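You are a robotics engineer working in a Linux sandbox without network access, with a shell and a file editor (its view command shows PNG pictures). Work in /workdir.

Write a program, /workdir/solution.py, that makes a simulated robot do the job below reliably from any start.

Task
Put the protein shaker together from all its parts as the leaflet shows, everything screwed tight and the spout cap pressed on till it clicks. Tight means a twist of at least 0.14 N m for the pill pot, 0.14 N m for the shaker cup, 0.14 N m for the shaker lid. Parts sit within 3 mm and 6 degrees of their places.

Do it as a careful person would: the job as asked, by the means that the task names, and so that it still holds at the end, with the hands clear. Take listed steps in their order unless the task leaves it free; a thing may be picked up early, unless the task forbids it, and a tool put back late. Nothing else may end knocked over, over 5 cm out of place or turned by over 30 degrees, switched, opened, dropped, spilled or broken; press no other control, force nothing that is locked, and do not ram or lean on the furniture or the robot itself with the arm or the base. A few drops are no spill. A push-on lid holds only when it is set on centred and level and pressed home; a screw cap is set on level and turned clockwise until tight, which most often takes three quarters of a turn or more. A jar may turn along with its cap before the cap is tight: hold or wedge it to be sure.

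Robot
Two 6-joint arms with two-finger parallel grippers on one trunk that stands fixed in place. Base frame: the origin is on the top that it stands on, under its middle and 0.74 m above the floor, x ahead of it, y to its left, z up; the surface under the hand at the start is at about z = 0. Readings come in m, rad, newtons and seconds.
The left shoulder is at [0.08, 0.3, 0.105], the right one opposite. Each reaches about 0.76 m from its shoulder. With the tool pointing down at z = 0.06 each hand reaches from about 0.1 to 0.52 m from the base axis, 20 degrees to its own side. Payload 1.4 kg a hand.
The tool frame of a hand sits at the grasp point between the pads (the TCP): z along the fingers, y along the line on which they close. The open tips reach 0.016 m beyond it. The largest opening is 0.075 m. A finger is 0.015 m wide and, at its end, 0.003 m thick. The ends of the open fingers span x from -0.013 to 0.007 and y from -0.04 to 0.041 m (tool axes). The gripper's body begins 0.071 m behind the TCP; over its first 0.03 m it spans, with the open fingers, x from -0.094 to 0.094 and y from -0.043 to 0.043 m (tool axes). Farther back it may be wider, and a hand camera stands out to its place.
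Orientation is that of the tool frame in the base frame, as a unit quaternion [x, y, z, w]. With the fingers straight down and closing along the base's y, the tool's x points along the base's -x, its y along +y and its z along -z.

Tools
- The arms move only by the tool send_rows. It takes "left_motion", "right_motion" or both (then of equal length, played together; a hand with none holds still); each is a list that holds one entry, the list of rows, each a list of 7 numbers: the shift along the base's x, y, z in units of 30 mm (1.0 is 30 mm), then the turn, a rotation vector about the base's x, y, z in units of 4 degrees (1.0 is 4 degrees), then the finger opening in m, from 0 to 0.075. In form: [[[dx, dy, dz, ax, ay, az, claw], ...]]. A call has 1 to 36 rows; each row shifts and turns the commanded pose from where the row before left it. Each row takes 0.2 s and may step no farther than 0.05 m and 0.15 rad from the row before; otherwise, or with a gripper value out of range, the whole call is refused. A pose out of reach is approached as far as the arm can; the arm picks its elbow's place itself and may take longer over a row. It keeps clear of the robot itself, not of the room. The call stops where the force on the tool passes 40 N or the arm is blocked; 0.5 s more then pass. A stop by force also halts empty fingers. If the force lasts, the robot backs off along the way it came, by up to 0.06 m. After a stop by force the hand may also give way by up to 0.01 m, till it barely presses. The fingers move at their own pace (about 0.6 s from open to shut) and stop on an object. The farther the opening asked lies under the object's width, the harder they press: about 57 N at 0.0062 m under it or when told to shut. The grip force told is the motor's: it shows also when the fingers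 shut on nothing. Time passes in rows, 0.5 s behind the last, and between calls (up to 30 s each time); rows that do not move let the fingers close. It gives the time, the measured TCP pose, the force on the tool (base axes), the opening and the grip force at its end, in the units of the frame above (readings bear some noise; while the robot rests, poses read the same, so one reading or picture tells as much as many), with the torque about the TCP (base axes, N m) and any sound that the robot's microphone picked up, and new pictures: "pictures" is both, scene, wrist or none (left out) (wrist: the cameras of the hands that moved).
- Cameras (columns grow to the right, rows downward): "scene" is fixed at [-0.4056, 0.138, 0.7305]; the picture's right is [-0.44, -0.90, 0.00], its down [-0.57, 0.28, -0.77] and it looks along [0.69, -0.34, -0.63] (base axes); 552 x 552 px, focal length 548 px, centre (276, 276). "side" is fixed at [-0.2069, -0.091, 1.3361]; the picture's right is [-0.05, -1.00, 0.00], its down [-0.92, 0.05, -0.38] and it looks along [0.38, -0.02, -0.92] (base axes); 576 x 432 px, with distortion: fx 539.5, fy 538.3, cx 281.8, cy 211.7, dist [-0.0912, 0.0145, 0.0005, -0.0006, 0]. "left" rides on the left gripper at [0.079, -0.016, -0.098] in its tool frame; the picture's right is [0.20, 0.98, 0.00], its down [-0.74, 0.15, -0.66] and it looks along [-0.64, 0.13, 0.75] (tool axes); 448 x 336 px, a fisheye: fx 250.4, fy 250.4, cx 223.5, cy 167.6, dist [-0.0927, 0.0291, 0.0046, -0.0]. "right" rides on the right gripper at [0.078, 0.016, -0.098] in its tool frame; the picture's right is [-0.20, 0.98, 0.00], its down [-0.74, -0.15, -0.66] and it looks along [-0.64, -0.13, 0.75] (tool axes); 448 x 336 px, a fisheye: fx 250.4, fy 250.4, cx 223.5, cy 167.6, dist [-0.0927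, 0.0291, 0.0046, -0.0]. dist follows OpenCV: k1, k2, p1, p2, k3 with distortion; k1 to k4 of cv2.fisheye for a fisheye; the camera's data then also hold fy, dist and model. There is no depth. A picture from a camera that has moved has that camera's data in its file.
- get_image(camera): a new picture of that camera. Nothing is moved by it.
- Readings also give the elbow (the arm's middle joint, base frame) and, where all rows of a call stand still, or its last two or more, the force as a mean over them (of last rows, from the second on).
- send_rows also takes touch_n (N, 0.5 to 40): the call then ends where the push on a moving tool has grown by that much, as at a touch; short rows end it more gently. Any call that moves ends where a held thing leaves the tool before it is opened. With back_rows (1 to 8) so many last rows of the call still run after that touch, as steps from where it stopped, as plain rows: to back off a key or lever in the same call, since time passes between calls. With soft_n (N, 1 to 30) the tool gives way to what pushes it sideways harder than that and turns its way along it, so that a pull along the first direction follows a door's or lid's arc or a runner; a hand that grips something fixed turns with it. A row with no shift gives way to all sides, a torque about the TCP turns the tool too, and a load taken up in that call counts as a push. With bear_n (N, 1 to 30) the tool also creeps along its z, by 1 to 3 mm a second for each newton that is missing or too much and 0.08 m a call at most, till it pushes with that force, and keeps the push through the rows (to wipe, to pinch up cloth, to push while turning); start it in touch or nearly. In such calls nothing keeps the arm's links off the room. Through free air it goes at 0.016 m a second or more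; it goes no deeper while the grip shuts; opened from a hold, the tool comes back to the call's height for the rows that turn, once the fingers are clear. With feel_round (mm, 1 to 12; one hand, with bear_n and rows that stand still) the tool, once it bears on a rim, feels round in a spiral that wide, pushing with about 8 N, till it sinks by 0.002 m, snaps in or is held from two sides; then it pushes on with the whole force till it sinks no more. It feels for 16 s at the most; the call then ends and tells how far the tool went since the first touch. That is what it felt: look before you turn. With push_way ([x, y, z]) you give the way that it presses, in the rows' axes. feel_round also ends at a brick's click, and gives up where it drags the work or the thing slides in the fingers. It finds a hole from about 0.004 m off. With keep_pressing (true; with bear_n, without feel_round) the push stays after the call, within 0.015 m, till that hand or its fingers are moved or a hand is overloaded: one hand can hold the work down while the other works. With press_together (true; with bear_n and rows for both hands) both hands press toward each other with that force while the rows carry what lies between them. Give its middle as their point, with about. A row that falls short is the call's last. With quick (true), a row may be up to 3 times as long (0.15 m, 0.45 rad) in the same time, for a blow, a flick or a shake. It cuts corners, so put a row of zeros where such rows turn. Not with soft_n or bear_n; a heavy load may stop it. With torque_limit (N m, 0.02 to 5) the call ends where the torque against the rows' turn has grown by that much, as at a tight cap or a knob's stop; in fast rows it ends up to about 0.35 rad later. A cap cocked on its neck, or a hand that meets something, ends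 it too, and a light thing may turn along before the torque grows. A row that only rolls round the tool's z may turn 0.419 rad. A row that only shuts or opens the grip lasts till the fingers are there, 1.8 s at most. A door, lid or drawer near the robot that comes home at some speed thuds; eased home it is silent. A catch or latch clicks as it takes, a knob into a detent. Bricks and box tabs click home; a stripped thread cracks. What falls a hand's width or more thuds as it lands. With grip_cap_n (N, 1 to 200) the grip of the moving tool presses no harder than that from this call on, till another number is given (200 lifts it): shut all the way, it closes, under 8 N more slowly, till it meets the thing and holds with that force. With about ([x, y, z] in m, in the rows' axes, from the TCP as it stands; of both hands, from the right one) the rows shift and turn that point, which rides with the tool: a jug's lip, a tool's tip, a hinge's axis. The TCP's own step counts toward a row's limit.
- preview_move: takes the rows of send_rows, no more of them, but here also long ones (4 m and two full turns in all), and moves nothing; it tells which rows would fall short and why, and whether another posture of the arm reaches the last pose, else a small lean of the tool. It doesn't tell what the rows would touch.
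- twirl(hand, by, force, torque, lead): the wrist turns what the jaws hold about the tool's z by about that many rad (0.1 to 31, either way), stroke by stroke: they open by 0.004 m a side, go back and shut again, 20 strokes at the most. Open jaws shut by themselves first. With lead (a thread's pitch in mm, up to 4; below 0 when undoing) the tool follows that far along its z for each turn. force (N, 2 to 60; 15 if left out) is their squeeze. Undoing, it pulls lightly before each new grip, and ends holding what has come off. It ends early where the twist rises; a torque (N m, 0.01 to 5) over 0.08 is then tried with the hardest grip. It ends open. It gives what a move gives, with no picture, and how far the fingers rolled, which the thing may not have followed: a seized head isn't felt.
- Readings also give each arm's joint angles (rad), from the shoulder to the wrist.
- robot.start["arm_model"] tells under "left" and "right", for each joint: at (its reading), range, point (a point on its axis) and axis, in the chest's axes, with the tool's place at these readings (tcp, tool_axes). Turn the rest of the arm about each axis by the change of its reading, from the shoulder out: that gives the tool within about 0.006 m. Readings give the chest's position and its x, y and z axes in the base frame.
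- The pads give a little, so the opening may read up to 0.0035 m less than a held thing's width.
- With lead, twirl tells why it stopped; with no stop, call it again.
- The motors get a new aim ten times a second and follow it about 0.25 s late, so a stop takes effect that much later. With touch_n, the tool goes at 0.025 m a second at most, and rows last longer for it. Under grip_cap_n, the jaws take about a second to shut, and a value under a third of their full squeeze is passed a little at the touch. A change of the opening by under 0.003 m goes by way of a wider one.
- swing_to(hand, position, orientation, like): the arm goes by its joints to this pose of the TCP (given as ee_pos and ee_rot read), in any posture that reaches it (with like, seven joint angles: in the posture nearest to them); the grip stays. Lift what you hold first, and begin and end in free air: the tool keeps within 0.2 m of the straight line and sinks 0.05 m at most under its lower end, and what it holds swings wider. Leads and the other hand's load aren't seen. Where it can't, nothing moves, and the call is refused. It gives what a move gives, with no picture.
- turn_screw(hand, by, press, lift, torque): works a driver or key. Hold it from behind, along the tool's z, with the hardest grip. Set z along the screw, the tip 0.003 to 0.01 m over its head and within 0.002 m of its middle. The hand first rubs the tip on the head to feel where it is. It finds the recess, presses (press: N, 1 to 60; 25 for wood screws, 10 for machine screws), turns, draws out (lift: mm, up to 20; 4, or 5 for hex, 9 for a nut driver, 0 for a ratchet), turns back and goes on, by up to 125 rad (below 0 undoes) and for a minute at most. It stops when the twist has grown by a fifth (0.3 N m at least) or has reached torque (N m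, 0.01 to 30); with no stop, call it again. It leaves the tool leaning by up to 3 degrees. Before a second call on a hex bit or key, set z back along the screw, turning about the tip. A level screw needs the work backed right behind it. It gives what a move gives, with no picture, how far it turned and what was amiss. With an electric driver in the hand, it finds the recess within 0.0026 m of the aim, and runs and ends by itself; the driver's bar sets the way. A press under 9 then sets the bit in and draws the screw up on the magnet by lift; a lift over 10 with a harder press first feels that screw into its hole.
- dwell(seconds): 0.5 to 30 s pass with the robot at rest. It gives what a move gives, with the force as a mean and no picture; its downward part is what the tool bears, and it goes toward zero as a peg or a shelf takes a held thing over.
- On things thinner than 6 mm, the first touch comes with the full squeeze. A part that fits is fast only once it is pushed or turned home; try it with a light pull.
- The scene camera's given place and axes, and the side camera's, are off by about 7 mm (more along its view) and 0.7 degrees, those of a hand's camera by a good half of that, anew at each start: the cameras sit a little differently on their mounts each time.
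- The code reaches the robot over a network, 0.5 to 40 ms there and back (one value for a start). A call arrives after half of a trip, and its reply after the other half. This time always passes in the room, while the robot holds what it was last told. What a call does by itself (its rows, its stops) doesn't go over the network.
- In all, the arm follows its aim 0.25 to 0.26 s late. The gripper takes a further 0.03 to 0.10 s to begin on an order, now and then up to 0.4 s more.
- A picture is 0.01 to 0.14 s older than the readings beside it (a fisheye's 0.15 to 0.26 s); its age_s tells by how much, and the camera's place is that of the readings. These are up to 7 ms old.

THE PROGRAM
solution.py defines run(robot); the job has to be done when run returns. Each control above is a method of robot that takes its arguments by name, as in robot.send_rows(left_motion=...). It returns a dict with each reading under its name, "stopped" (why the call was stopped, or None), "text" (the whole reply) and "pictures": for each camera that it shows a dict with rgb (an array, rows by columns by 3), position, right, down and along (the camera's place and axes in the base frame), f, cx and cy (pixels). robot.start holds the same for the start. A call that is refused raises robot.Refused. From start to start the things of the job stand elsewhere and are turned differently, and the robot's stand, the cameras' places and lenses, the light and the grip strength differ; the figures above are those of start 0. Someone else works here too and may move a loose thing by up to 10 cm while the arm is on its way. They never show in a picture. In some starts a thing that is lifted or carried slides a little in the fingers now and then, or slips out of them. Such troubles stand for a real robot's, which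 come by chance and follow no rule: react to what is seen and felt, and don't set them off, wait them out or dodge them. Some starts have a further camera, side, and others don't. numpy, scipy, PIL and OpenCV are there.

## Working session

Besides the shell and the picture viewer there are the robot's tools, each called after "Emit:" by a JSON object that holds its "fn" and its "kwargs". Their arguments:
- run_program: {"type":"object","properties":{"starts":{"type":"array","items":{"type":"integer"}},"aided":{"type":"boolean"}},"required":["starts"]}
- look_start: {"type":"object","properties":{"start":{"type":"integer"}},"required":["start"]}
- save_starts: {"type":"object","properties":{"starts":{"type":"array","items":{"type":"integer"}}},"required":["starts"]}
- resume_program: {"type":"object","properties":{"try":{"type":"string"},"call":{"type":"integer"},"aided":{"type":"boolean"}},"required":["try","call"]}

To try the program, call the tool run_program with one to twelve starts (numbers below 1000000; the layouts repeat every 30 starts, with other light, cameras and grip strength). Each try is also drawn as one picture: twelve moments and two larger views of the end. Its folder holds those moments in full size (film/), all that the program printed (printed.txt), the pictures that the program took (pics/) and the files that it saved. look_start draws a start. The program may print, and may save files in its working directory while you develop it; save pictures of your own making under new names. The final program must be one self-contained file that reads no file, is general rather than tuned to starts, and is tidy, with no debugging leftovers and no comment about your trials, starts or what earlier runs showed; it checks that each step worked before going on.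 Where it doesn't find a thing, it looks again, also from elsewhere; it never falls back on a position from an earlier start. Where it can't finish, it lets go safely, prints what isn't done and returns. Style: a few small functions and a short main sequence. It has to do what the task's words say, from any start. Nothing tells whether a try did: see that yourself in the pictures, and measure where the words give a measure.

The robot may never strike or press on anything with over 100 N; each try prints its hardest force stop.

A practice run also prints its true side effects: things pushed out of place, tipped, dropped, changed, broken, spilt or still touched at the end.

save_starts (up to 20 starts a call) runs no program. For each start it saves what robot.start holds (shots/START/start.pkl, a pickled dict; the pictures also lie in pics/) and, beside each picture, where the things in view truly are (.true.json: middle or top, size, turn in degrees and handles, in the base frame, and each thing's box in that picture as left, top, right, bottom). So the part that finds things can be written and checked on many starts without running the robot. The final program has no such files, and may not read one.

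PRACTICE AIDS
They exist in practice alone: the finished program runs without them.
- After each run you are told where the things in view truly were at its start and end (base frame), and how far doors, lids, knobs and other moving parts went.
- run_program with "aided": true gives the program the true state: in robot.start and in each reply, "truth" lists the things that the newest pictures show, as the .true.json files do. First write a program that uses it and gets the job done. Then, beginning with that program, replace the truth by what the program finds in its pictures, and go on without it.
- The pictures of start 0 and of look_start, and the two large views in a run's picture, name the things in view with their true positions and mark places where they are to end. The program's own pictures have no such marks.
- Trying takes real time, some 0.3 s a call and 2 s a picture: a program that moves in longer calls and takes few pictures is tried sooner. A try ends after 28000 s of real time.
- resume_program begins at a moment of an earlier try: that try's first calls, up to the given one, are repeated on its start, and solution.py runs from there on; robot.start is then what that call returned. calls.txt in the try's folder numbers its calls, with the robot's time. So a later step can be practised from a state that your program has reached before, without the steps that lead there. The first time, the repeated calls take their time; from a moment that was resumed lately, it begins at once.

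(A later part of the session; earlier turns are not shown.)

```bash
cd /workdir; sed -n 1,380p src/7_task.py
```

```text
# ---------------------------------------------------------------- choosing how to do a step

Pick = namedtuple('Pick', 'room arm grip tilt side')
Twist = namedtuple('Twist', 'room holder hold tilt stroke')
SQUEEZE, ENOUGH, AMPLE = -0.008, 0.003, 0.02
HOVER = 0.02

# For each screwed part: where one hand may hold the shaker (height in mm, tilt), the other's grip on the part, and its tilts.
HOLDS = {PILL_POT: ([(22, -40)], Grip(37.3, 49), (62, 70, -45, -55)),
         CUP: ([(54, -57)], Grip(132, 58), (30, 45, 60)),
         LID: ([(95, 75), (112, 85), (100, -65)], LID.grip, (35, 47, 60))}


def rise(part):
    """How far above its grip the open hand is clear of a part."""
    return max(part.height - part.grip.z + 0.025, 0.045)


def bearing_of(arm, pose):
    return np.arctan2(*(pose - arm.base)[[Y, X], 3])


def wrapped(angle):
    return np.angle(np.exp(1j * angle))


def roomiest(arm, poses, rooms):
    """Which of some poses of the hand has room and points the most nearly away from the shoulder."""
    return np.argmax(np.minimum(rooms, AMPLE) - 0.003 * np.abs(wrapped(heading(poses) - bearing_of(arm, poses[0]))))


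def room_from_above(bench, arm, poses, grip, skip, height):
    """The room that the hand has at poses of a grip, and on its way down to them."""
    q = arm.solve(np.stack([poses, shift(z=height) @ poses]))
    return bench.room(arm, q, grip.gape, skip, other=bench.other(arm).rest).min(0)


def best_pick(bench, arm, part, grip, tilt):
    poses = bench.pose(part) @ grip.poses(tilt)
    rooms = room_from_above(bench, arm, poses, grip, [part] + [bench.shaker] * bench.perched(part), rise(part))
    k = roomiest(arm, poses, np.where(np.abs(poses[:, Z, Y]) < 0.1, rooms, -1))
    return Pick(rooms[k], arm, grip, tilt, grip.sides[k])


def seat_of(bench, part):
    return bench.pose(bench.shaker)[:3, 3] + [0, 0, part.seat]


def clearance(bench, part):
    """How far over its seat a part is carried."""
    return bench.shaker.height + HOVER - part.seat


def seat_rooms(bench, arm, part, hand):
    """Poses of a hand, given in a part's frame, as it holds the part on the shaker, and the room at each."""
    poses = shift(*seat_of(bench, part)) @ turn(Z, ROUND) @ hand
    return poses, room_from_above(bench, arm, poses, part.grip, [part, bench.shaker], clearance(bench, part))


def drawn_back(pose):
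    return pose @ shift(z=-0.06)


def best_twist(bench, part):
    """How one hand had best hold the shaker while the other screws a part on: the longer the stroke the better."""
    def rooms_at(arm, poses, gape, other):
        return bench.room(arm, arm.solve(np.stack([poses, drawn_back(poses)])), gape, [part, bench.shaker], other=other).min(0)

    (ways, grip, tilts), foot = HOLDS[part], shift(*seat_of(bench, POWDER_POT))
    holds = np.concatenate([Grip(z, 58).poses(tilt * DEG) @ shift(z=-0.004) for z, tilt in ways])
    options = [(-1, Twist(-1, None, None, 0, None))]
    for holder, turner in (bench.arms, bench.arms[::-1]):
        holding = rooms_at(holder, foot @ holds, OPEN, turner.rest)
        for k in np.flatnonzero(holding > min(holding.max(), ENOUGH) - 0.001) if holding.max() > -1 else ():
            sides = heading(holds[k]) + np.arange(0, 360, 10) * DEG
            grips = shift(*seat_of(bench, part)) @ np.stack([grip.poses(tilt * DEG, sides) for tilt in tilts])
            rooms = np.minimum(rooms_at(turner, grips, grip.width + 0.012, holder.solve(foot @ holds[k])), holding[k])
            for steps in range(1, 12):
                rooms = np.minimum(rooms, np.roll(rooms, 1, 1))
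                i, j = np.unravel_index(rooms.argmax(), rooms.shape)
                twist = Twist(rooms[i, j], holder, holds[k], tilts[i] * DEG, sides[j] - np.array([0, steps * 10 * DEG]))
                options += [(min(twist.room, 0.012) + 0.003 * np.log(steps), twist)] * (steps > 3)
    return max(options, key=lambda option: option[0])[1]


def plan(bench, part):
    """The pick that leaves the most room for bringing a part to the shaker, and the room there is at the shaker."""
    picks, at_shaker = [Pick(-1, None, None, 0, 0)], -1
    twisting = best_twist(bench, part).room if part in HOLDS else 1
    for arm in bench.arms:
        for tilt in part.tilts:
            seating = seat_rooms(bench, arm, part, part.grip.poses(tilt, 0))[1].max()
            if seating > -1:
                pick = best_pick(bench, arm, part, part.grip, tilt)
                picks.append(pick._replace(room=min(seating, pick.room, AMPLE) - 0.004 * abs(tilt - part.tilts[0])))
                at_shaker = max(at_shaker, seating)
    best = max(picks, key=lambda pick: pick.room)
    return best._replace(room=min(best.room, twisting)), min(at_shaker, twisting)


@contextmanager
def supposing(bench):
    """Whatever is noted in this block is forgotten at its end."""
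    kept = bench.shaker, bench.done, bench.standing, bench.state.copy(), bench.doubt.copy()
    bench.standing = dict(bench.standing)
    try:
        yield
    finally:
        bench.shaker, bench.done, bench.standing, bench.state[:], bench.doubt = kept


def site_worth(bench):
    """How well the steps that are left could be done with the shaker where it is."""
    worth = 0.0
    with supposing(bench):
        for part in PARTS[bench.done:]:
            best, at_shaker = plan(bench, part)
            if at_shaker < -0.03:
                return -1
            worth += 3 * min(at_shaker, 0.012) + 0.5 * max(best.room, -0.01) - 0.02 * (best.room < ENOUGH)
            bench.build(bench.done + 1)
    return worth


def free_spots(bench, part, rest):
    """Places on the bare table with room for a part and the fingers round it."""
    spots = grid(np.arange(0.12, 0.5, 0.035), np.arange(-0.42, 0.43, 0.035), [0.0])
    posts = np.vstack([bench.posts(other) for other in bench.standing if other is not part] + [[0, 0, 0.05, 0]])
    apart = (cdist(spots[:, :2], posts[:, :2]) - posts[:, 2]).min(1)
    clear = np.minimum(bench.surroundings.distance(spots + [0, 0, 0.02]), apart)
    return spots[clear > norm(apply(rest, part.corners)[:, :2], axis=1).max() + 0.025]


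def best_spot(bench, arm, part, hand, worth, lean=0.0):
    """The worth of the best place for a part that an arm holds, its hand given in the part's frame, and the part's pose there.

    A lean is about the line on which the fingers close, and such that they point down more."""
    rest = part.resting(min(turn(Y, np.array([-lean, lean])) @ turn(Z, -heading(hand)), key=lambda T: (T @ hand)[Z, Z]))
    places = shift(*free_spots(bench, part, rest).T)[:, None] @ turn(Z, ROUND) @ rest
    options, turns = [(-1, None)], np.array([0] if part.round and lean < 90 * DEG else [0, -6, 6, 12])
    for poses, rooms in zip(places, room_from_above(bench, arm, places @ hand, part.waist, [part], rise(part))):
        for k in (roomiest(arm, poses @ hand, rooms) + turns) % len(ROUND):
            if rooms[k] > ENOUGH:
                with supposing(bench):
                    bench.note(part, poses[k], 0.01)
                    options.append((worth(bench) + 0.1 * min(rooms[k] - AMPLE, 0), poses[k]))
    return max(options, key=lambda option: option[0])


def landing(bench, arm, part, hand, lean):
    """Where to set a part down with a lean: handy to the shaker, or if it is laid down, to be gripped from its top."""
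    def worth(b):
        if lean < 90 * DEG:
            return -0.02 * abs(norm((b.pose(part) - b.pose(b.shaker))[:2, 3]) - 0.16)
        return min(max(best_pick(b, arm, part, part.waist, tilt * DEG).room for tilt in (-55, 48)), AMPLE)

    return best_spot(bench, arm, part, hand, worth, lean)[1]


# ---------------------------------------------------------------- looking closely

def sight_load(bench, arm, trust=0.0):
    """Measures how the load sits in the hand, and gives the picture. Its distance counts in full only if it has slid."""
    view, part = arm.view(), arm.load
    pose = arm.pose @ arm.held
    seen = fit(view, part.shape, pose, 0.006, bench.hiding([]), lean=0.03)
    if seen.score < 0.4:
        sunk = [fit(view, part.shape, shift(z=-drop) @ pose, 0.008, bench.hiding([]), lean=0.08)
                for drop in np.arange(0.004, part.height - part.grip.z + 0.012, 0.008)]
        seen = max([seen] + sunk, key=lambda other: other.score - 0.08 * (other is not seen))
    if seen.score < 0.22:
        note_load(arm, seen, None, None, None, None)
        return view
    point, change = np.array([0, 0, seen.height]), inv(pose) @ seen.pose
    moved = apply(seen.pose, point) - apply(pose, point)
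    along = seen.ray * (moved @ seen.ray) / (seen.ray @ seen.ray)
    slid = norm(moved - along) > 0.0025 or change[Z, Z] < np.cos(4 * DEG)
    pose = seen.pose if slid else shift(*(moved - (1 - trust) * along)) @ pose @ turn(Z, heading(change))
    note_load(arm, seen, moved - along, along, change, slid)
    arm.held = inv(arm.pose) @ pose
    return view


def look_at(bench, arm, part):
    """The pose of a part as an arm has to aim at it, by a close look. Unless it is seen or held, it is lost."""
    bench.doubt[bench.slot(part), bench.slot(part)] += 0.002**2
    left = bench.measure(arm.view(), near=0.25, strict=0.2).get(part, np.zeros(3) if bench.other(arm).opening == 0 else None)
    note_look(arm, part, left)
    if left is None:
        bench.lose(part)
        raise Trouble(f'the {part.name} is not where it was')
    return shift(*left) @ bench.pose(part)


def point_seen(seen, height):
    """A point on the axis of a thing that was seen, and how unsure it is."""
    lever = height - seen.height
    J = np.c_[np.eye(3), [0, -lever, 0], [lever, 0, 0]]
    doubt = J @ seen.doubt @ J.T + np.outer(seen.ray, seen.ray) * 0.03**2 + np.eye(3) * (0.002 * norm(seen.ray))**2
    return apply(seen.pose, np.array([0, 0, height])), doubt


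def off_seat(bench, part, pose, seat, views):
    """How far a part is off its seat, and how unsure that is, from the pictures that show it and the shaker.

    The pose and the seat are first guesses."""
    guess, others, below = pose[:3, 3] - seat, bench.hiding([bench.shaker, part]), bench.shaker.shape
    level, weight, total = part.seat + guess[Z], np.eye(3) / 0.03**2, np.zeros(3)
    both = Shape(np.vstack([below.tubes, part.shape.tubes[part.shape.tubes[:, 4] == 0] + [0, 0, level, level, 0]]))
    for view in views:
        where = fit(view, both, bench.pose(bench.shaker), 0.01, others, lean=0.02).pose
        there = frame(apply(where, np.array([0, 0, level])), pose[:3, :3])
        shaker = fit(view, below, where, 0.004, others + [(part.shape, there)], lean=0.015, firm=part is CUP)
        seen = fit(view, part.shape, there, 0.005, others + [(below, shaker.pose)], lean=0.02, firm=part is CUP)
        if min(shaker.score, seen.score) > 0.2:
            (axis, doubt), (foot, more) = point_seen(shaker, level), point_seen(seen, 0)
            weight, total = weight + inv(doubt + more), total + inv(doubt + more) @ (foot - axis - guess * [1, 1, 0])
            note_eye(view, shaker, seen, foot - axis + [0, 0, guess[Z]])
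    if not total.any():
        raise Trouble(f'the {part.name} is not seen at the shaker')
    return guess + inv(weight) @ total, inv(weight)


def watch(bench, eye, part, point, unsure, tilts=(15, 30, 42, 55)):
    """Puts a hand where its camera sees a point of a part across a direction, and tells whether it could.

    It looks from a new side if it can, and keeps clear of the other hand, also once that has lowered its load."""
    arm = bench.other(eye)
    side, tilt, far = grid(ROUND, np.array(tilts) * DEG, [0.19, 0.23, 0.28, 0.35, 0.45]).T
    cameras = turn(Z, side) @ turn(Y, np.pi - tilt) @ frame(np.zeros(3), eye.mount[:3, :3]) @ shift(z=-far)
    q, rays = eye.solve(shift(*point) @ cameras @ inv(eye.mount)), cameras[:, :3, Z]
    lowest = arm.solve(shift(z=-clearance(bench, arm.load or bench.shaker) * bool(arm.load)) @ arm.pose)
    room = np.minimum(*(bench.room(eye, q, floor=bench.floor - 0.01, other=other)
                        for other in (arm.q, np.where(np.isnan(lowest), arm.q, lowest))))
    centres, radii = arm.balls(arm.q, arm.read('width'), [arm.load])
    centres = centres - point - [0, 0, HOVER - 0.003]
    along = np.clip(rays @ centres.T, -far[:, None], 0)
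    clear = (norm(centres - along[..., None] * rays[:, None], axis=-1) - radii).min(1)
    for shape, pose in bench.hiding([part]):
        clear[shape.hides(apply(inv(pose), point - far[:, None] * rays), apply(inv(pose), point), -0.015)] = -1
    worth = norm(np.cross(rays, unsure / norm(unsure)), axis=1) / far * ramp(clear, -0.015, 0.015) + 0.1
    worth *= ramp(room, 0.008, 0.025) * np.exp(-0.2 * norm(np.nan_to_num(q - eye.q) * LEVERS, axis=1))
    for ray in eye.rays:
        worth *= 0.5 + 0.5 * ramp(norm(rays - ray, axis=1), 0, 0.5)
    eye.opening = OPEN
    for k in np.argsort(-worth)[:np.count_nonzero(worth)][:12:4]:
        note('watch', np.degrees([side[k], tilt[k]]), far[k], 'worth %.1f room %.3f clear %.3f' % (worth[k], room[k], clear[k]))
        with suppress(NoWay):
            move(bench, eye, q[k])
            eye.rays.append(rays[k])
            return True
    return False


def inspect(bench, part, point):
    """Pictures of a point of a part from close by and from three sides."""
    views = []
    for eye in sorted(bench.arms, key=lambda arm: norm(point - arm.base[:3, 3])):
        rays = [point - eye.base[:3, 3]]
        while len(views) < 3 and watch(bench, eye, part, point, np.sum(rays, 0), (-25, -10, 5, 20, 35, 50)):
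            views.append(eye.view())
            rays = [point - view.eye for view in views]
        park(bench, eye)
    if not views:
        raise Trouble(f'the {part.name} cannot be looked at closely')
    return views


def recognise(bench, part):
    """Looks closely at a part that may have fallen, and notes it as resting in the way that explains the pictures best."""
    def evidence(pose):
        return sum(max(explained(view, part.shape, fit(view, part.shape, pose, 0.008, others, 0.03).pose, others), 0)
                   for view in views)

    middle, others = apply(bench.pose(part), part.middle), bench.hiding([part])
    views = inspect(bench, part, middle)
    poses = [likeness(view, part, shift(*middle[:2]) @ rest, 0.025, others)[1] for view in views for rest in part.rests]
    note_rests(part, poses, evidence)
    bench.note(part, max(poses, key=evidence), 0.01)
    if not any([part in bench.measure(view) for view in views]):
        bench.lose(part)
        raise Trouble(f'the {part.name} is not where it seemed to be')


def sits_right(bench, part, pose, views):
    """Whether pictures show a part, which is at about a pose, level and in line on its seat or thread; and its pose."""
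    seat = seat_of(bench, part)
    off, doubt = off_seat(bench, part, pose, seat, views)
    trace(f'seated sd {np.sqrt(np.diag(doubt)) * 1e3}', bench.arms[0], part, off)
    miss = np.r_[off[:2], max(off[Z] - THREAD * (part in HOLDS), 0)]
    leeway = np.diag([0.003, 0.003, 0.004 + 0.1 * (bench.shaker.height - part.seat)])**2
    right = miss @ inv(9 * doubt + leeway) @ miss < 1.5 and pose[Z, Z] > np.cos(10 * DEG)
    return right, frame(seat + off, pose[:3, :3])


def look_on_shaker(bench, part):
    """Tells whether a lost part is on the shaker. Unless it is home there, it is noted so as to be picked up again."""
    rim = bench.shaker.height - part.seat
    views = inspect(bench, bench.shaker, seat_of(bench, part) + [0, 0, rim])
    for view in views:
        bench.measure(view)
    others, levels = bench.hiding([]), []
    shows = tint if part in (SCOOP, DIVIDER, GRID) else contrast
    for z in (0, rim):
        fits = [fit_part(view, part, shift(*seat_of(bench, part) + [0, 0, z]), 0.012, others, 0.12) for view in views]
        likes = [seen.score * max(shows(view, part, seen.pose, others), 0)**2 for view, seen in zip(views, fits)]
        levels.append((np.mean(likes), fits[np.argmax(likes)].pose))
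        note('on shaker', 100 * np.array(likes), (levels[-1][1][:3, 3] - seat_of(bench, part)) * 1e3, 'lean %.0f' % np.degrees(np.arccos(min(levels[-1][1][Z, Z], 1))))
    like, pose = max(levels, key=lambda level: level[0])
    if like < 0.05:
        return False
    right, pose = sits_right(bench, part, pose, views)
    if not right or part is CAP and not any(arm.snapped for arm in bench.arms):
        bench.note(part, pose, 0.004)
    return True


# ---------------------------------------------------------------- handling

def close_on(arm, part, grip, force=200, wider=0.0025):
    arm.grip(0, force)
    if not max(grip.width - 0.005, 0.0015) < arm.read('width') < grip.width + wider:
        raise Trouble(f'the fingers missed the {part.name}')


def pick(bench, part, choice):
    """Brings the open hand over a part and looks. Lifts the part if it is as it was thought to be, and tells whether."""
    arm, grip, height = choice.arm, choice.grip, rise(part)
    before = bench.pose(part) @ grip.poses(choice.tilt, choice.side)
    park(bench, bench.other(arm))
    arm.opening = grip.gape - 0.011 * (bench.perched(part) and grip.width < 0.02)
    travel(bench, arm, shift(z=height) @ before)
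    pose = look_at(bench, arm, part)
    hand = min(pose @ grip.poses(choice.tilt), key=lambda T: norm(difference(before, T)[3:]))
    if norm(difference(before, hand) / np.repeat([0.012, 10 * DEG], 3), np.inf) > 1:
        note('elsewhere', part.name)
        return False
    arm.glide(shift(z=height - 0.012) @ hand, rest=0)
    arm.home_in(hand, pace=0.4)
    bench.lose(part)
    close_on(arm, part, grip)
    bench.lifted, arm.load, arm.held, arm.span = part, part, inv(arm.pose) @ pose, arm.read('width')
    arm.glide(shift(z=height) @ hand, pace=0.4)
    sight_load(bench, arm, trust=0.3)
    return True


def let_go(bench, arm, height, gap=0.014):
    bench.release(arm)
    arm.grip(arm.read('width') + gap)
    arm.glide(shift(z=height) @ arm.target, pace=0.4)


def set_down(bench, arm, place):
    """Sets the load down in a pose on the table."""
    part = arm.load
    travel(bench, arm, shift(z=rise(part)) @ place @ inv(arm.held))
    sight_load(bench, arm)
    arm.glide(shift(z=0.007) @ place @ inv(arm.held), pace=0.4, rest=0)
    arm.glide(shift(z=-0.001) @ place @ inv(arm.held), pace=0.1)
    pose = arm.pose @ arm.held
    bench.note(part, shift(*pose[:2, 3]) @ turn(Z, heading(pose)) if pose[Z, Z] > 0.5 else place, 0.003)
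    let_go(bench, arm, rise(part))


def any_picks(bench, part):
    """Each arm's handiest pick of a part that is just to be moved, the better one first."""
    def merit(choice):
        awkward = int(choice.tilt < 0) + (choice.grip in part.spares)
        return min(choice.room, 0.012) - 0.005 * abs(choice.tilt) - 0.004 * awkward

    grips, tilts = dict.fromkeys([part.grip, part.waist, *part.spares]), np.array([0, 15, 30, 45, 55, 75, -15, -30]) * DEG
    choices = [max((best_pick(bench, arm, part, grip, tilt) for grip in grips for tilt in tilts), key=merit)
               for arm in bench.arms]
    return sorted(choices, key=lambda c: (-min(c.room, ENOUGH), norm((bench.pose(part) - c.arm.base)[:2, 3])))


def relocate(bench, part, worth, gain, least_room=0.0):
    """Moves a part, with whichever arm can, to the spot that is worth the most. Tells whether there is a better one."""
```

```bash
cd /workdir; sed -n 380,739p src/7_task.py; cat gp.py; cat mc.sh
```

```text
    """Moves a part, with whichever arm can, to the spot that is worth the most. Tells whether there is a better one."""
    least = worth(bench) + gain
    for choice in any_picks(bench, part):
        if choice.room > least_room:
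            value, place = best_spot(bench, choice.arm, part, choice.grip.poses(choice.tilt, choice.side), worth)
            note('relocate', part.name, choice.arm.name, least, value)
            if value > least:
                if pick(bench, part, choice):
                    set_down(bench, choice.arm, place)
                    bench.measure(choice.arm.view(), near=0.25)
                return True
    return False


def make_room(bench, part, room):
    """Moves what leaves more room for a part's step: a thing in the way, else the part, else the shaker. Tells if it could."""
    def room_without(other):
        with supposing(bench):
            del bench.standing[other]
            return room(bench)

    def away(other):
        return lambda b: min(room(b), 0.012) + 0.02 * min(norm((b.pose(other) - b.pose(b.shaker))[:2, 3]), 0.25)

    now, loose = room(bench), part in bench.standing
    rooms = {other: room_without(other) for other in bench.standing if other not in (part, bench.shaker)}
    in_way = [other for other in sorted(rooms, key=rooms.get, reverse=True) if rooms[other] > now]
    clearing, least_room = [other for other in in_way if rooms[other] > ENOUGH], np.clip(now + 0.002, SQUEEZE, 0)
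    for other in clearing + [part] * loose + in_way[len(clearing):]:
        if relocate(bench, other, away(other), 0.006 if other is part else 0.002, least_room):
            return True
    return (loose and now < -ENOUGH and not bench.perched(part)
            and relocate(bench, bench.shaker, lambda b: site_worth(b) if room(b) > 0 else -1, 0.002, least_room))


def with_room(bench, part, planner, enough):
    """A planner's choice for a part's step, after things have been moved if it has not enough room."""
    for _ in range(5):
        choice = planner(bench)
        if choice.room >= enough or not make_room(bench, part, lambda b: planner(b).room):
            break
    if choice.room < SQUEEZE:
        bench.lose(part)
        raise Trouble(f'there is no room to work on the {part.name}')
    return choice


def fetch(bench, part):
    """Picks a part up with an arm that can bring it to the shaker, and gives the arm."""
    for _ in range(4):
        choice = with_room(bench, part, lambda b: plan(b, part)[0], ENOUGH)
        if pick(bench, part, choice):
            return choice.arm
    raise Trouble(f'the {part.name} cannot be fetched')


def turn_up(bench, part):
    """Grips a fallen part from as near its top as can be, and sets it down as upright as can be."""
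    tilts = np.arange(30, 181, 6)[:, None] * [DEG, -DEG]
    choices = [best_pick(bench, arm, part, part.waist, tilt) for tilt in tilts.ravel() for arm in bench.arms]
    least = min(max(choice.room for choice in choices), 2 * ENOUGH) - 1e-6
    choices = [choice for choice in choices if choice.room > max(least, SQUEEZE)][:5]
    for lean in (*part.leans, 90 * DEG):
        for choice in choices:
            place = landing(bench, choice.arm, part, part.waist.poses(choice.tilt, choice.side), lean)
            if place is not None:
                note('turn up', part.name, choice.arm.name, 'tilt %.0f lean %.0f room %.0f' % (choice.tilt / DEG, lean / DEG, choice.room * 1e3))
                if pick(bench, part, choice):
                    set_down(bench, choice.arm, place)
                return
    raise Trouble(f'the fallen {part.name} cannot be gripped')


def stand_up(bench, part):
    for _ in range(6):
        recognise(bench, part)
        if bench.pose(part)[Z, Z] > 0.9:
            return
        turn_up(bench, part)
    bench.lose(part)
    raise Trouble(f'the {part.name} cannot be stood up')


def find_again(bench, parts):
    """Finds parts on the table, and stands those up that have fallen over."""
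    search(bench, parts, 2, {part: bench.place(part) for part in parts if part in bench.standing})
    for part in parts:
        if part is bench.lifted or bench.pose(part)[Z, Z] < 0.9:
            stand_up(bench, part)


def take_hold(bench, arm, hand, grip, force):
    """Grips the shaker from the side, going by a close look at it. The hand is given against the shaker's foot."""
    arm.opening = grip.gape
    travel(bench, arm, drawn_back(shift(*seat_of(bench, POWDER_POT)) @ hand))
    pose = shift(*look_at(bench, arm, bench.shaker)[:3, 3]) @ hand
    arm.glide(drawn_back(pose), rest=0)
    arm.home_in(pose)
    arm.grip(0, 6)
    close_on(arm, bench.shaker, grip, force, 0.012)
    trace('hold', arm, POWDER_POT, np.zeros(3))


def back_off(arm):
    arm.grip(arm.read('width') + 0.018)
    arm.glide(drawn_back(arm.target), pace=0.4)


# ---------------------------------------------------------------- the steps

PITCH, THREAD = 0.003, 0.0045
HOLDING, TIGHT = 25, 0.3

# How far over its seat the lowering of a part ends: on its thread, on the spout, or just short of the floor.
SET_AT = {SCOOP: 0.001, PILL_POT: THREAD, CUP: THREAD, LID: THREAD, CAP: 0.002}


def measure_seat(bench, arm, seat):
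    """How far the load is off its seat, and how unsure that is, by the cameras of both hands."""
    views = sight_load(bench, arm), bench.other(arm).view()
    arm.blot(views[1])
    off, doubt = off_seat(bench, arm.load, arm.pose @ arm.held, seat, views)
    trace(f'sd {np.sqrt(np.diag(doubt)) * 1e3}', arm, arm.load, off)
    return off, doubt


def line_up(bench, arm, side, rim):
    """Brings the load in line with the shaker and just over its rim. Gives the seat as that arm has to aim at it."""
    seat, doubt = seat_of(bench, arm.load), np.eye(3) * 0.003**2
    for height in (0.016, 0.008, 0.003, 0.003, 0.003, 0.003):
        arm.home_in(carry(arm, seat + [0, 0, rim + height], side))
        off, noise = measure_seat(bench, arm, seat)
        gain = doubt @ inv(doubt + noise)
        step = gain @ ((arm.pose @ arm.held)[:3, 3] - off - seat)
        seat, doubt = seat + step, doubt - gain @ doubt + np.eye(3) * 0.0004**2
        if norm(doubt[:2, :2], 2) > 0.0012**2 and height > 0.005:
            watch(bench, bench.other(arm), bench.shaker, seat + [0, 0, rim], np.linalg.eigh(doubt)[1][:, -1])
        elif height < 0.005 and norm(step[:2]) < 0.0005:
            break
    return seat


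def dip(bench, arm, side, seat, level):
    """Lowers the load till it is seen at a level under the rim. Gives the seat as seen then, or None if the load catches."""
    for _ in range(3):
        arm.home_in(carry(arm, seat + [0, 0, level], side), (1, 1, 0), pace=0.1)
        seen, pose = measure_seat(bench, arm, seat)[0][Z], arm.pose @ arm.held
        if pose[Z, Z] > np.cos(4 * DEG) and seen < level + 0.0025:
            return seat
        if pose[Z, Z] < np.cos(4 * DEG) or pose[Z, 3] - seat[Z] > level + 0.003:
            break
        seat = np.r_[seat[:2], pose[Z, 3] - seen]
    return None


def lower(bench, arm, side, height):
    """Lines the load up and lowers it to a height over its seat; again if it is seen to catch on the rim."""
    rim = bench.shaker.height - arm.load.seat
    mouth = seat_of(bench, arm.load) + [0, 0, rim]
    for _ in range(3):
        watch(bench, bench.other(arm), bench.shaker, mouth, mouth - (arm.pose @ arm.mount)[:3, 3])
        seat = line_up(bench, arm, side, rim)
        arm.home_in(carry(arm, seat + [0, 0, rim + 0.001], side), (1, 1, 0), pace=0.1)
        seat = dip(bench, arm, side, seat, max(rim - 0.005, height))
        if seat is not None:
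            arm.home_in(carry(arm, seat + [0, 0, height], side), (1, 1, 0), pace=0.1)
            trace('lowered', arm, arm.load, np.array([0, 0, height]))
            return seat
        arm.glide(shift(z=HOVER) @ arm.target, pace=0.3)
    raise Trouble(f'the {arm.load.name} does not go on')


def press_home(arm, pose):
    """Bears down harder and harder till the load is heard to snap on."""
    for push in (6, 11, 16, 21, 27, 34):
        arm.glide(pose, pace=0.15, push=push)
        trace(f'push {push}', arm, arm.load, np.zeros(3))
        if arm.snapped:
            break
    arm.glide(pose, pace=0.15)


def bring(bench, part):
    """Fetches a part and lays it in or on the shaker; presses it home if it is the cap. Makes sure that it sits right."""
    arm = fetch(bench, part)
    poses, rooms = seat_rooms(bench, arm, part, inv(arm.held))
    side = heading(poses[roomiest(arm, poses, rooms)])
    over = carry(arm, seat_of(bench, part) + [0, 0, clearance(bench, part)], side)
    with suppress(NoWay):
        travel(bench, arm, shift(z=part.height - part.grip.z) @ over)
        sight_load(bench, arm)
    travel(bench, arm, carry(arm, seat_of(bench, part) + [0, 0, clearance(bench, part)], side))
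    arm.snapped = False
    seat = lower(bench, arm, side, SET_AT.get(part, 0))
    if part is CAP:
        press_home(arm, carry(arm, seat, side))
    pose = shift(*seat_of(bench, part) + [0, 0, THREAD * (part in HOLDS)]) @ turn(Z, heading(arm.pose @ arm.held))
    let_go(bench, arm, clearance(bench, part), {SCOOP: 0.005, DIVIDER: 0.008, GRID: 0.008}.get(part, 0.014))
    if part is CAP and not arm.snapped:
        raise Trouble('the cap does not click')
    if not sits_right(bench, part, pose, [eye.view() for eye in bench.arms])[0]:
        raise Trouble(f'the {part.name} does not seem to sit right')


def put_on(bench, part):
    """Adds a part to the shaker. One that is not noted as standing anywhere has been found on its seat already."""
    if part in bench.standing:
        bring(bench, part)
    bench.build(bench.done + 1, THREAD * (part in HOLDS))
    bench.turned = 0.0


def stroke(arm, grip, seat, twist, turned):
    """Turns the load of a hand clockwise and down its thread till the twist rises, and tells how far it went."""
    first, last = twist.stroke
    sides = np.linspace(first, last, 30)
    path = shift(z=on_thread(turned + first - sides)) @ seat @ grip.poses(twist.tilt, sides)
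    arm.glide(path[0], push=3, rest=0)
    try:
        arm.follow(angles(path, arm.base), push=3, pace=0.5, torque_limit=TIGHT)
    except Trouble as stop:
        if 'torque' not in str(stop):
            raise
    arm.glide(arm.target, rest=0)
    return wrapped(first - heading(arm.pose))


def on_thread(turned):
    """How far over its seat a screwed part is after so much turning."""
    return np.maximum(THREAD - PITCH * turned / (2 * np.pi), 0)


def wind(bench, arm, part, twist):
    """Turns a part stroke by stroke till, twice running, the twist rises as soon as a stroke begins."""
    grip, first, stalls = HOLDS[part][1], twist.stroke[0], 0
    seat = shift(*(arm.target @ inv(grip.poses(twist.tilt, first)))[:3, 3] - [0, 0, on_thread(bench.turned)])
    while bench.turned < 1000 * DEG:
        gone = stroke(arm, grip, seat, twist, bench.turned)
        trace(f'stroke {np.degrees(gone):.0f} of {np.degrees(bench.turned):.0f}', arm, part, np.zeros(3))
        bench.turned, stalls = bench.turned + gone, (stalls + 1) * (gone < 20 * DEG)
        if stalls == (2 if bench.turned > 400 * DEG else 4):
            return
        arm.grip(arm.read('width') + 0.013)
        back = shift(z=on_thread(bench.turned)) @ seat @ grip.poses(twist.tilt, np.linspace(first - gone, first, 30))
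        arm.follow(angles(back, arm.base))
        arm.trim((0, 0, 0.8))
        close_on(arm, part, grip, wider=0.012)
    raise Trouble(f'the {part.name} does not get tight')


def tighten(bench, part):
    """Screws a part that is set on its thread tight, while the other hand holds the shaker."""
    twist, grip = with_room(bench, part, lambda b: best_twist(b, part), 0), HOLDS[part][1]
    holder, turner = twist.holder, bench.other(twist.holder)
    note('twist', holder.name, twist.room * 1e3, np.degrees([heading(twist.hold), twist.tilt, *twist.stroke]))
    park(bench, turner)
    take_hold(bench, holder, twist.hold, POWDER_POT.grip, HOLDING)
    take_hold(bench, turner, shift(z=part.seat + on_thread(bench.turned)) @ grip.poses(twist.tilt, twist.stroke[0]), grip, 200)
    wind(bench, turner, part, twist)
    for arm in (turner, holder):
        back_off(arm)
    if bench.turned < 400 * DEG:
        with supposing(bench):
            bench.build(bench.done - 1)
            right, pose = sits_right(bench, part, shift(*seat_of(bench, part)), [eye.view() for eye in bench.arms])
        if not right or pose[Z, 3] > part.seat + 0.003:
            raise Trouble(f'the {part.name} jams before it is down')
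    bench.build(bench.done)


def choose_site(bench, _):
    """Moves the powder pot, while it is empty, if there is a much better place for putting the shaker together."""
    for _ in range(3):
        needed = site_worth(bench) < 0
        if needed:
            with_room(bench, bench.shaker, lambda b: any_picks(b, b.shaker)[0], -ENOUGH)
        if not relocate(bench, bench.shaker, site_worth, 0.015, SQUEEZE * needed):
            return


STEPS = [(survey, None), (choose_site, None), (put_on, SCOOP), (put_on, PILL_POT), (tighten, PILL_POT), (put_on, DIVIDER),
         (put_on, CUP), (tighten, CUP), (put_on, LOOP), (put_on, GRID), (put_on, LID), (tighten, LID), (put_on, CAP)]


def withdraw(bench, arm):
    """Takes a hand clear of whatever it is at: straight up if it carries something, else straight back."""
    steps = np.arange(0, 0.09, 0.01)
    poses = shift(z=steps) @ arm.pose if arm.load else arm.pose @ shift(z=-steps)
    rooms = bench.room(arm, arm.solve(poses), arm.read('width'), floor=bench.floor)
    arm.glide(poses[np.argmax(np.minimum(rooms, 0.012))], pace=0.3)


def put_away(bench, arm):
    """Sets the load down on a free place."""
    with suppress(Trouble):
        withdraw(bench, arm)
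    park(bench, bench.other(arm))
    sight_load(bench, arm)
    for lean in (*arm.load.leans, 90 * DEG):
        place = landing(bench, arm, arm.load, inv(arm.held), lean)
        if place is not None:
            return set_down(bench, arm, place)
    raise Trouble(f'there is no place to put the {arm.load.name} down')


def free_hand(bench, arm):
    """Puts down what a hand still carries, or draws it back from what it is at."""
    if arm.load:
        with suppress(Trouble):
            arm.grip(0)
        if arm.read('width') > 0.0015:
            return put_away(bench, arm)
        bench.release(arm)
    with suppress(Trouble):
        if arm.opening == 0:
            arm.grip(arm.read('width') + 0.018)
        withdraw(bench, arm)


def recover(bench, attempt):
    """Frees the hands, and finds the shaker again and whatever is lost or has fallen over.

    A part that left the hand at the shaker is looked for there first, except at every third attempt."""
    for arm in sorted(bench.arms, key=lambda arm: -arm.pose[Z, 3]):
        free_hand(bench, arm)
    wanted = [bench.shaker] + [part for part in PARTS[bench.done:] if part not in bench.standing
                               or bench.pose(part)[Z, Z] < 0.9 and not bench.perched(part)]
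    if wanted[1:] and wanted[1] is PARTS[bench.done] is bench.lifted and bench.at_shaker and attempt % 3:
        find_again(bench, [wanted.pop(0)])
        if look_on_shaker(bench, wanted[0]):
            del wanted[0]
    if wanted:
        find_again(bench, wanted)


def carry_out(bench, step, part):
    """Does a step, with some fresh attempts if it goes wrong. Tells whether it is done."""
    for arm in bench.arms:
        arm.rays.clear()
    for attempt in range(10):
        try:
            if attempt:
                recover(bench, attempt)
            step(bench, part)
            return True
        except Exception as trouble:
            print(f'Trouble: {trouble}.')
    return False


def run(robot):
    bench, steps = Bench(robot), list(STEPS)
    while steps and carry_out(bench, *steps[0]):
        del steps[0]
    for arm in bench.arms:
        with suppress(Exception):
            free_hand(bench, arm)
            park(bench, arm)
    left = [f"{step.__name__.replace('_', ' ')} the {part.name}" for step, part in steps if part]
    print('Not done: ' + ', '.join(left) + '.' if left else 'The shaker is put together.')
import json,glob,pickle,re,numpy as np
from solution import *
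np.set_printoptions(precision=0,suppress=True,linewidth=200)
def tool(run,f):
    sd=1 if 'left' in f else -1
    M=camera_pose(dict(position=[0.0785,-0.016*sd,-0.098],right=[0.2*sd,0.98,0],down=[-0.74,0.15*sd,-0.66],along=[-0.64,0.13*sd,0.75]))
    return camera_pose(json.load(open(f'runs/042_start{run}/pics/{f}.json')))@inv(M),sd
def balls(q,sd,opening=0.04):
    a=Arm.__new__(Arm); a.side=sd; a.load=None; a.errors=np.zeros(12); a.plinth=shift(0.06,0.3*sd,0.1053); return a.balls(q,opening)
def post(c,r,p):
    a=np.hypot(c[:,0]-p[0],c[:,1]-p[1])-p[2]; b=c[:,2]-p[3]; return np.where(np.minimum(a,b)>0,np.hypot(a,b),np.maximum(a,b))-r
def own(T,sd,tag):
    q=angles(T,shift(0.06,0.3*sd,0.1053)); c,r=balls(q,sd)
    g1=post(c,r,(0.06,0.3*sd,0.062,0.15)); g1[:8]=1
    g2=(norm(c[:,None]-c[None,:3],axis=-1)-[0.06,0.04,0.04]).min(1)-r; g2[:8]=1
    g3=post(c,r,(-0.01,0,0.07,0.7))
    k=g1.argmin()
    print(tag,'q',str(q.round(2).tolist()),'base %.0f (%d at %s)'%(g1.min()*1e3,k,(c[k]-[0.06,0.3*sd,0])*1e3),'arm %.0f (%d)'%(g2.min()*1e3,g2.argmin()),'wrist %.0f'%((norm(c[WRIST,:2]-[0.06,0.3*sd])-r[WRIST])*1e3),'trunk %.0f (%d)'%(g3.min()*1e3,g3.argmin()))
for run,f in [(1054,'156_right'),(1054,'184_right'),(1054,'212_right'),(1054,'118_right'),(1069,'339_right'),(1069,'361_right'),(1069,'391_right')]:
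    T,sd=tool(run,f)
    for dz in (0,-0.045): own(shift(z=dz)@T,sd,f'{run} {f} {dz}')
T,sd=tool(1055,'559_left')
for dz in (0,-0.02,-0.045):
    c,r=balls(angles(shift(z=dz)@T,shift(0.06,0.3,0.1053)),1); g=post(c,r,(0.275,-0.103,0.03,0.231)); ring=norm(c-[0.238,-0.12,0.217],axis=1)-r-0.015
    print('1055',dz,'shaker %.0f (%d)'%(g.min()*1e3,g.argmin()),'ring %.0f (%d)'%(ring.min()*1e3,ring.argmin()),c[g.argmin()]*1e3,c[12]*1e3)
print('--- logged stops')
for f in sorted(glob.glob('runs/0[34]*/trace.txt')):
    ks=[(int(l[1:].split()[0]),l) for l in open(f) if "meet the robot's body" in l and f>'runs/037']
    if not ks: continue
    log=[]; h=open(f.replace('trace.txt','log.pkl'),'rb'); want=dict(ks)
    for k in range(max(want)+1):
        n,kw,rep=pickle.load(h)
        if k in want:
            name='left' if 'TEXT left' in want[k] else 'right'; sd=1 if name=='left' else -1
            own(frame(rep[name+'_ee_pos'],Rotation.from_quat(rep[name+'_ee_rot']).as_matrix()),sd,f[5:-10]+' #%d '%k+re.search('short by [0-9.]+',want[k])[0])
#!/bin/bash
cd /workdir; export OMP_NUM_THREADS=1 OPENBLAS_NUM_THREADS=1; printf '%s\n' "$@" | xargs -P2 -n2 python3 mc.py 2>&1
```

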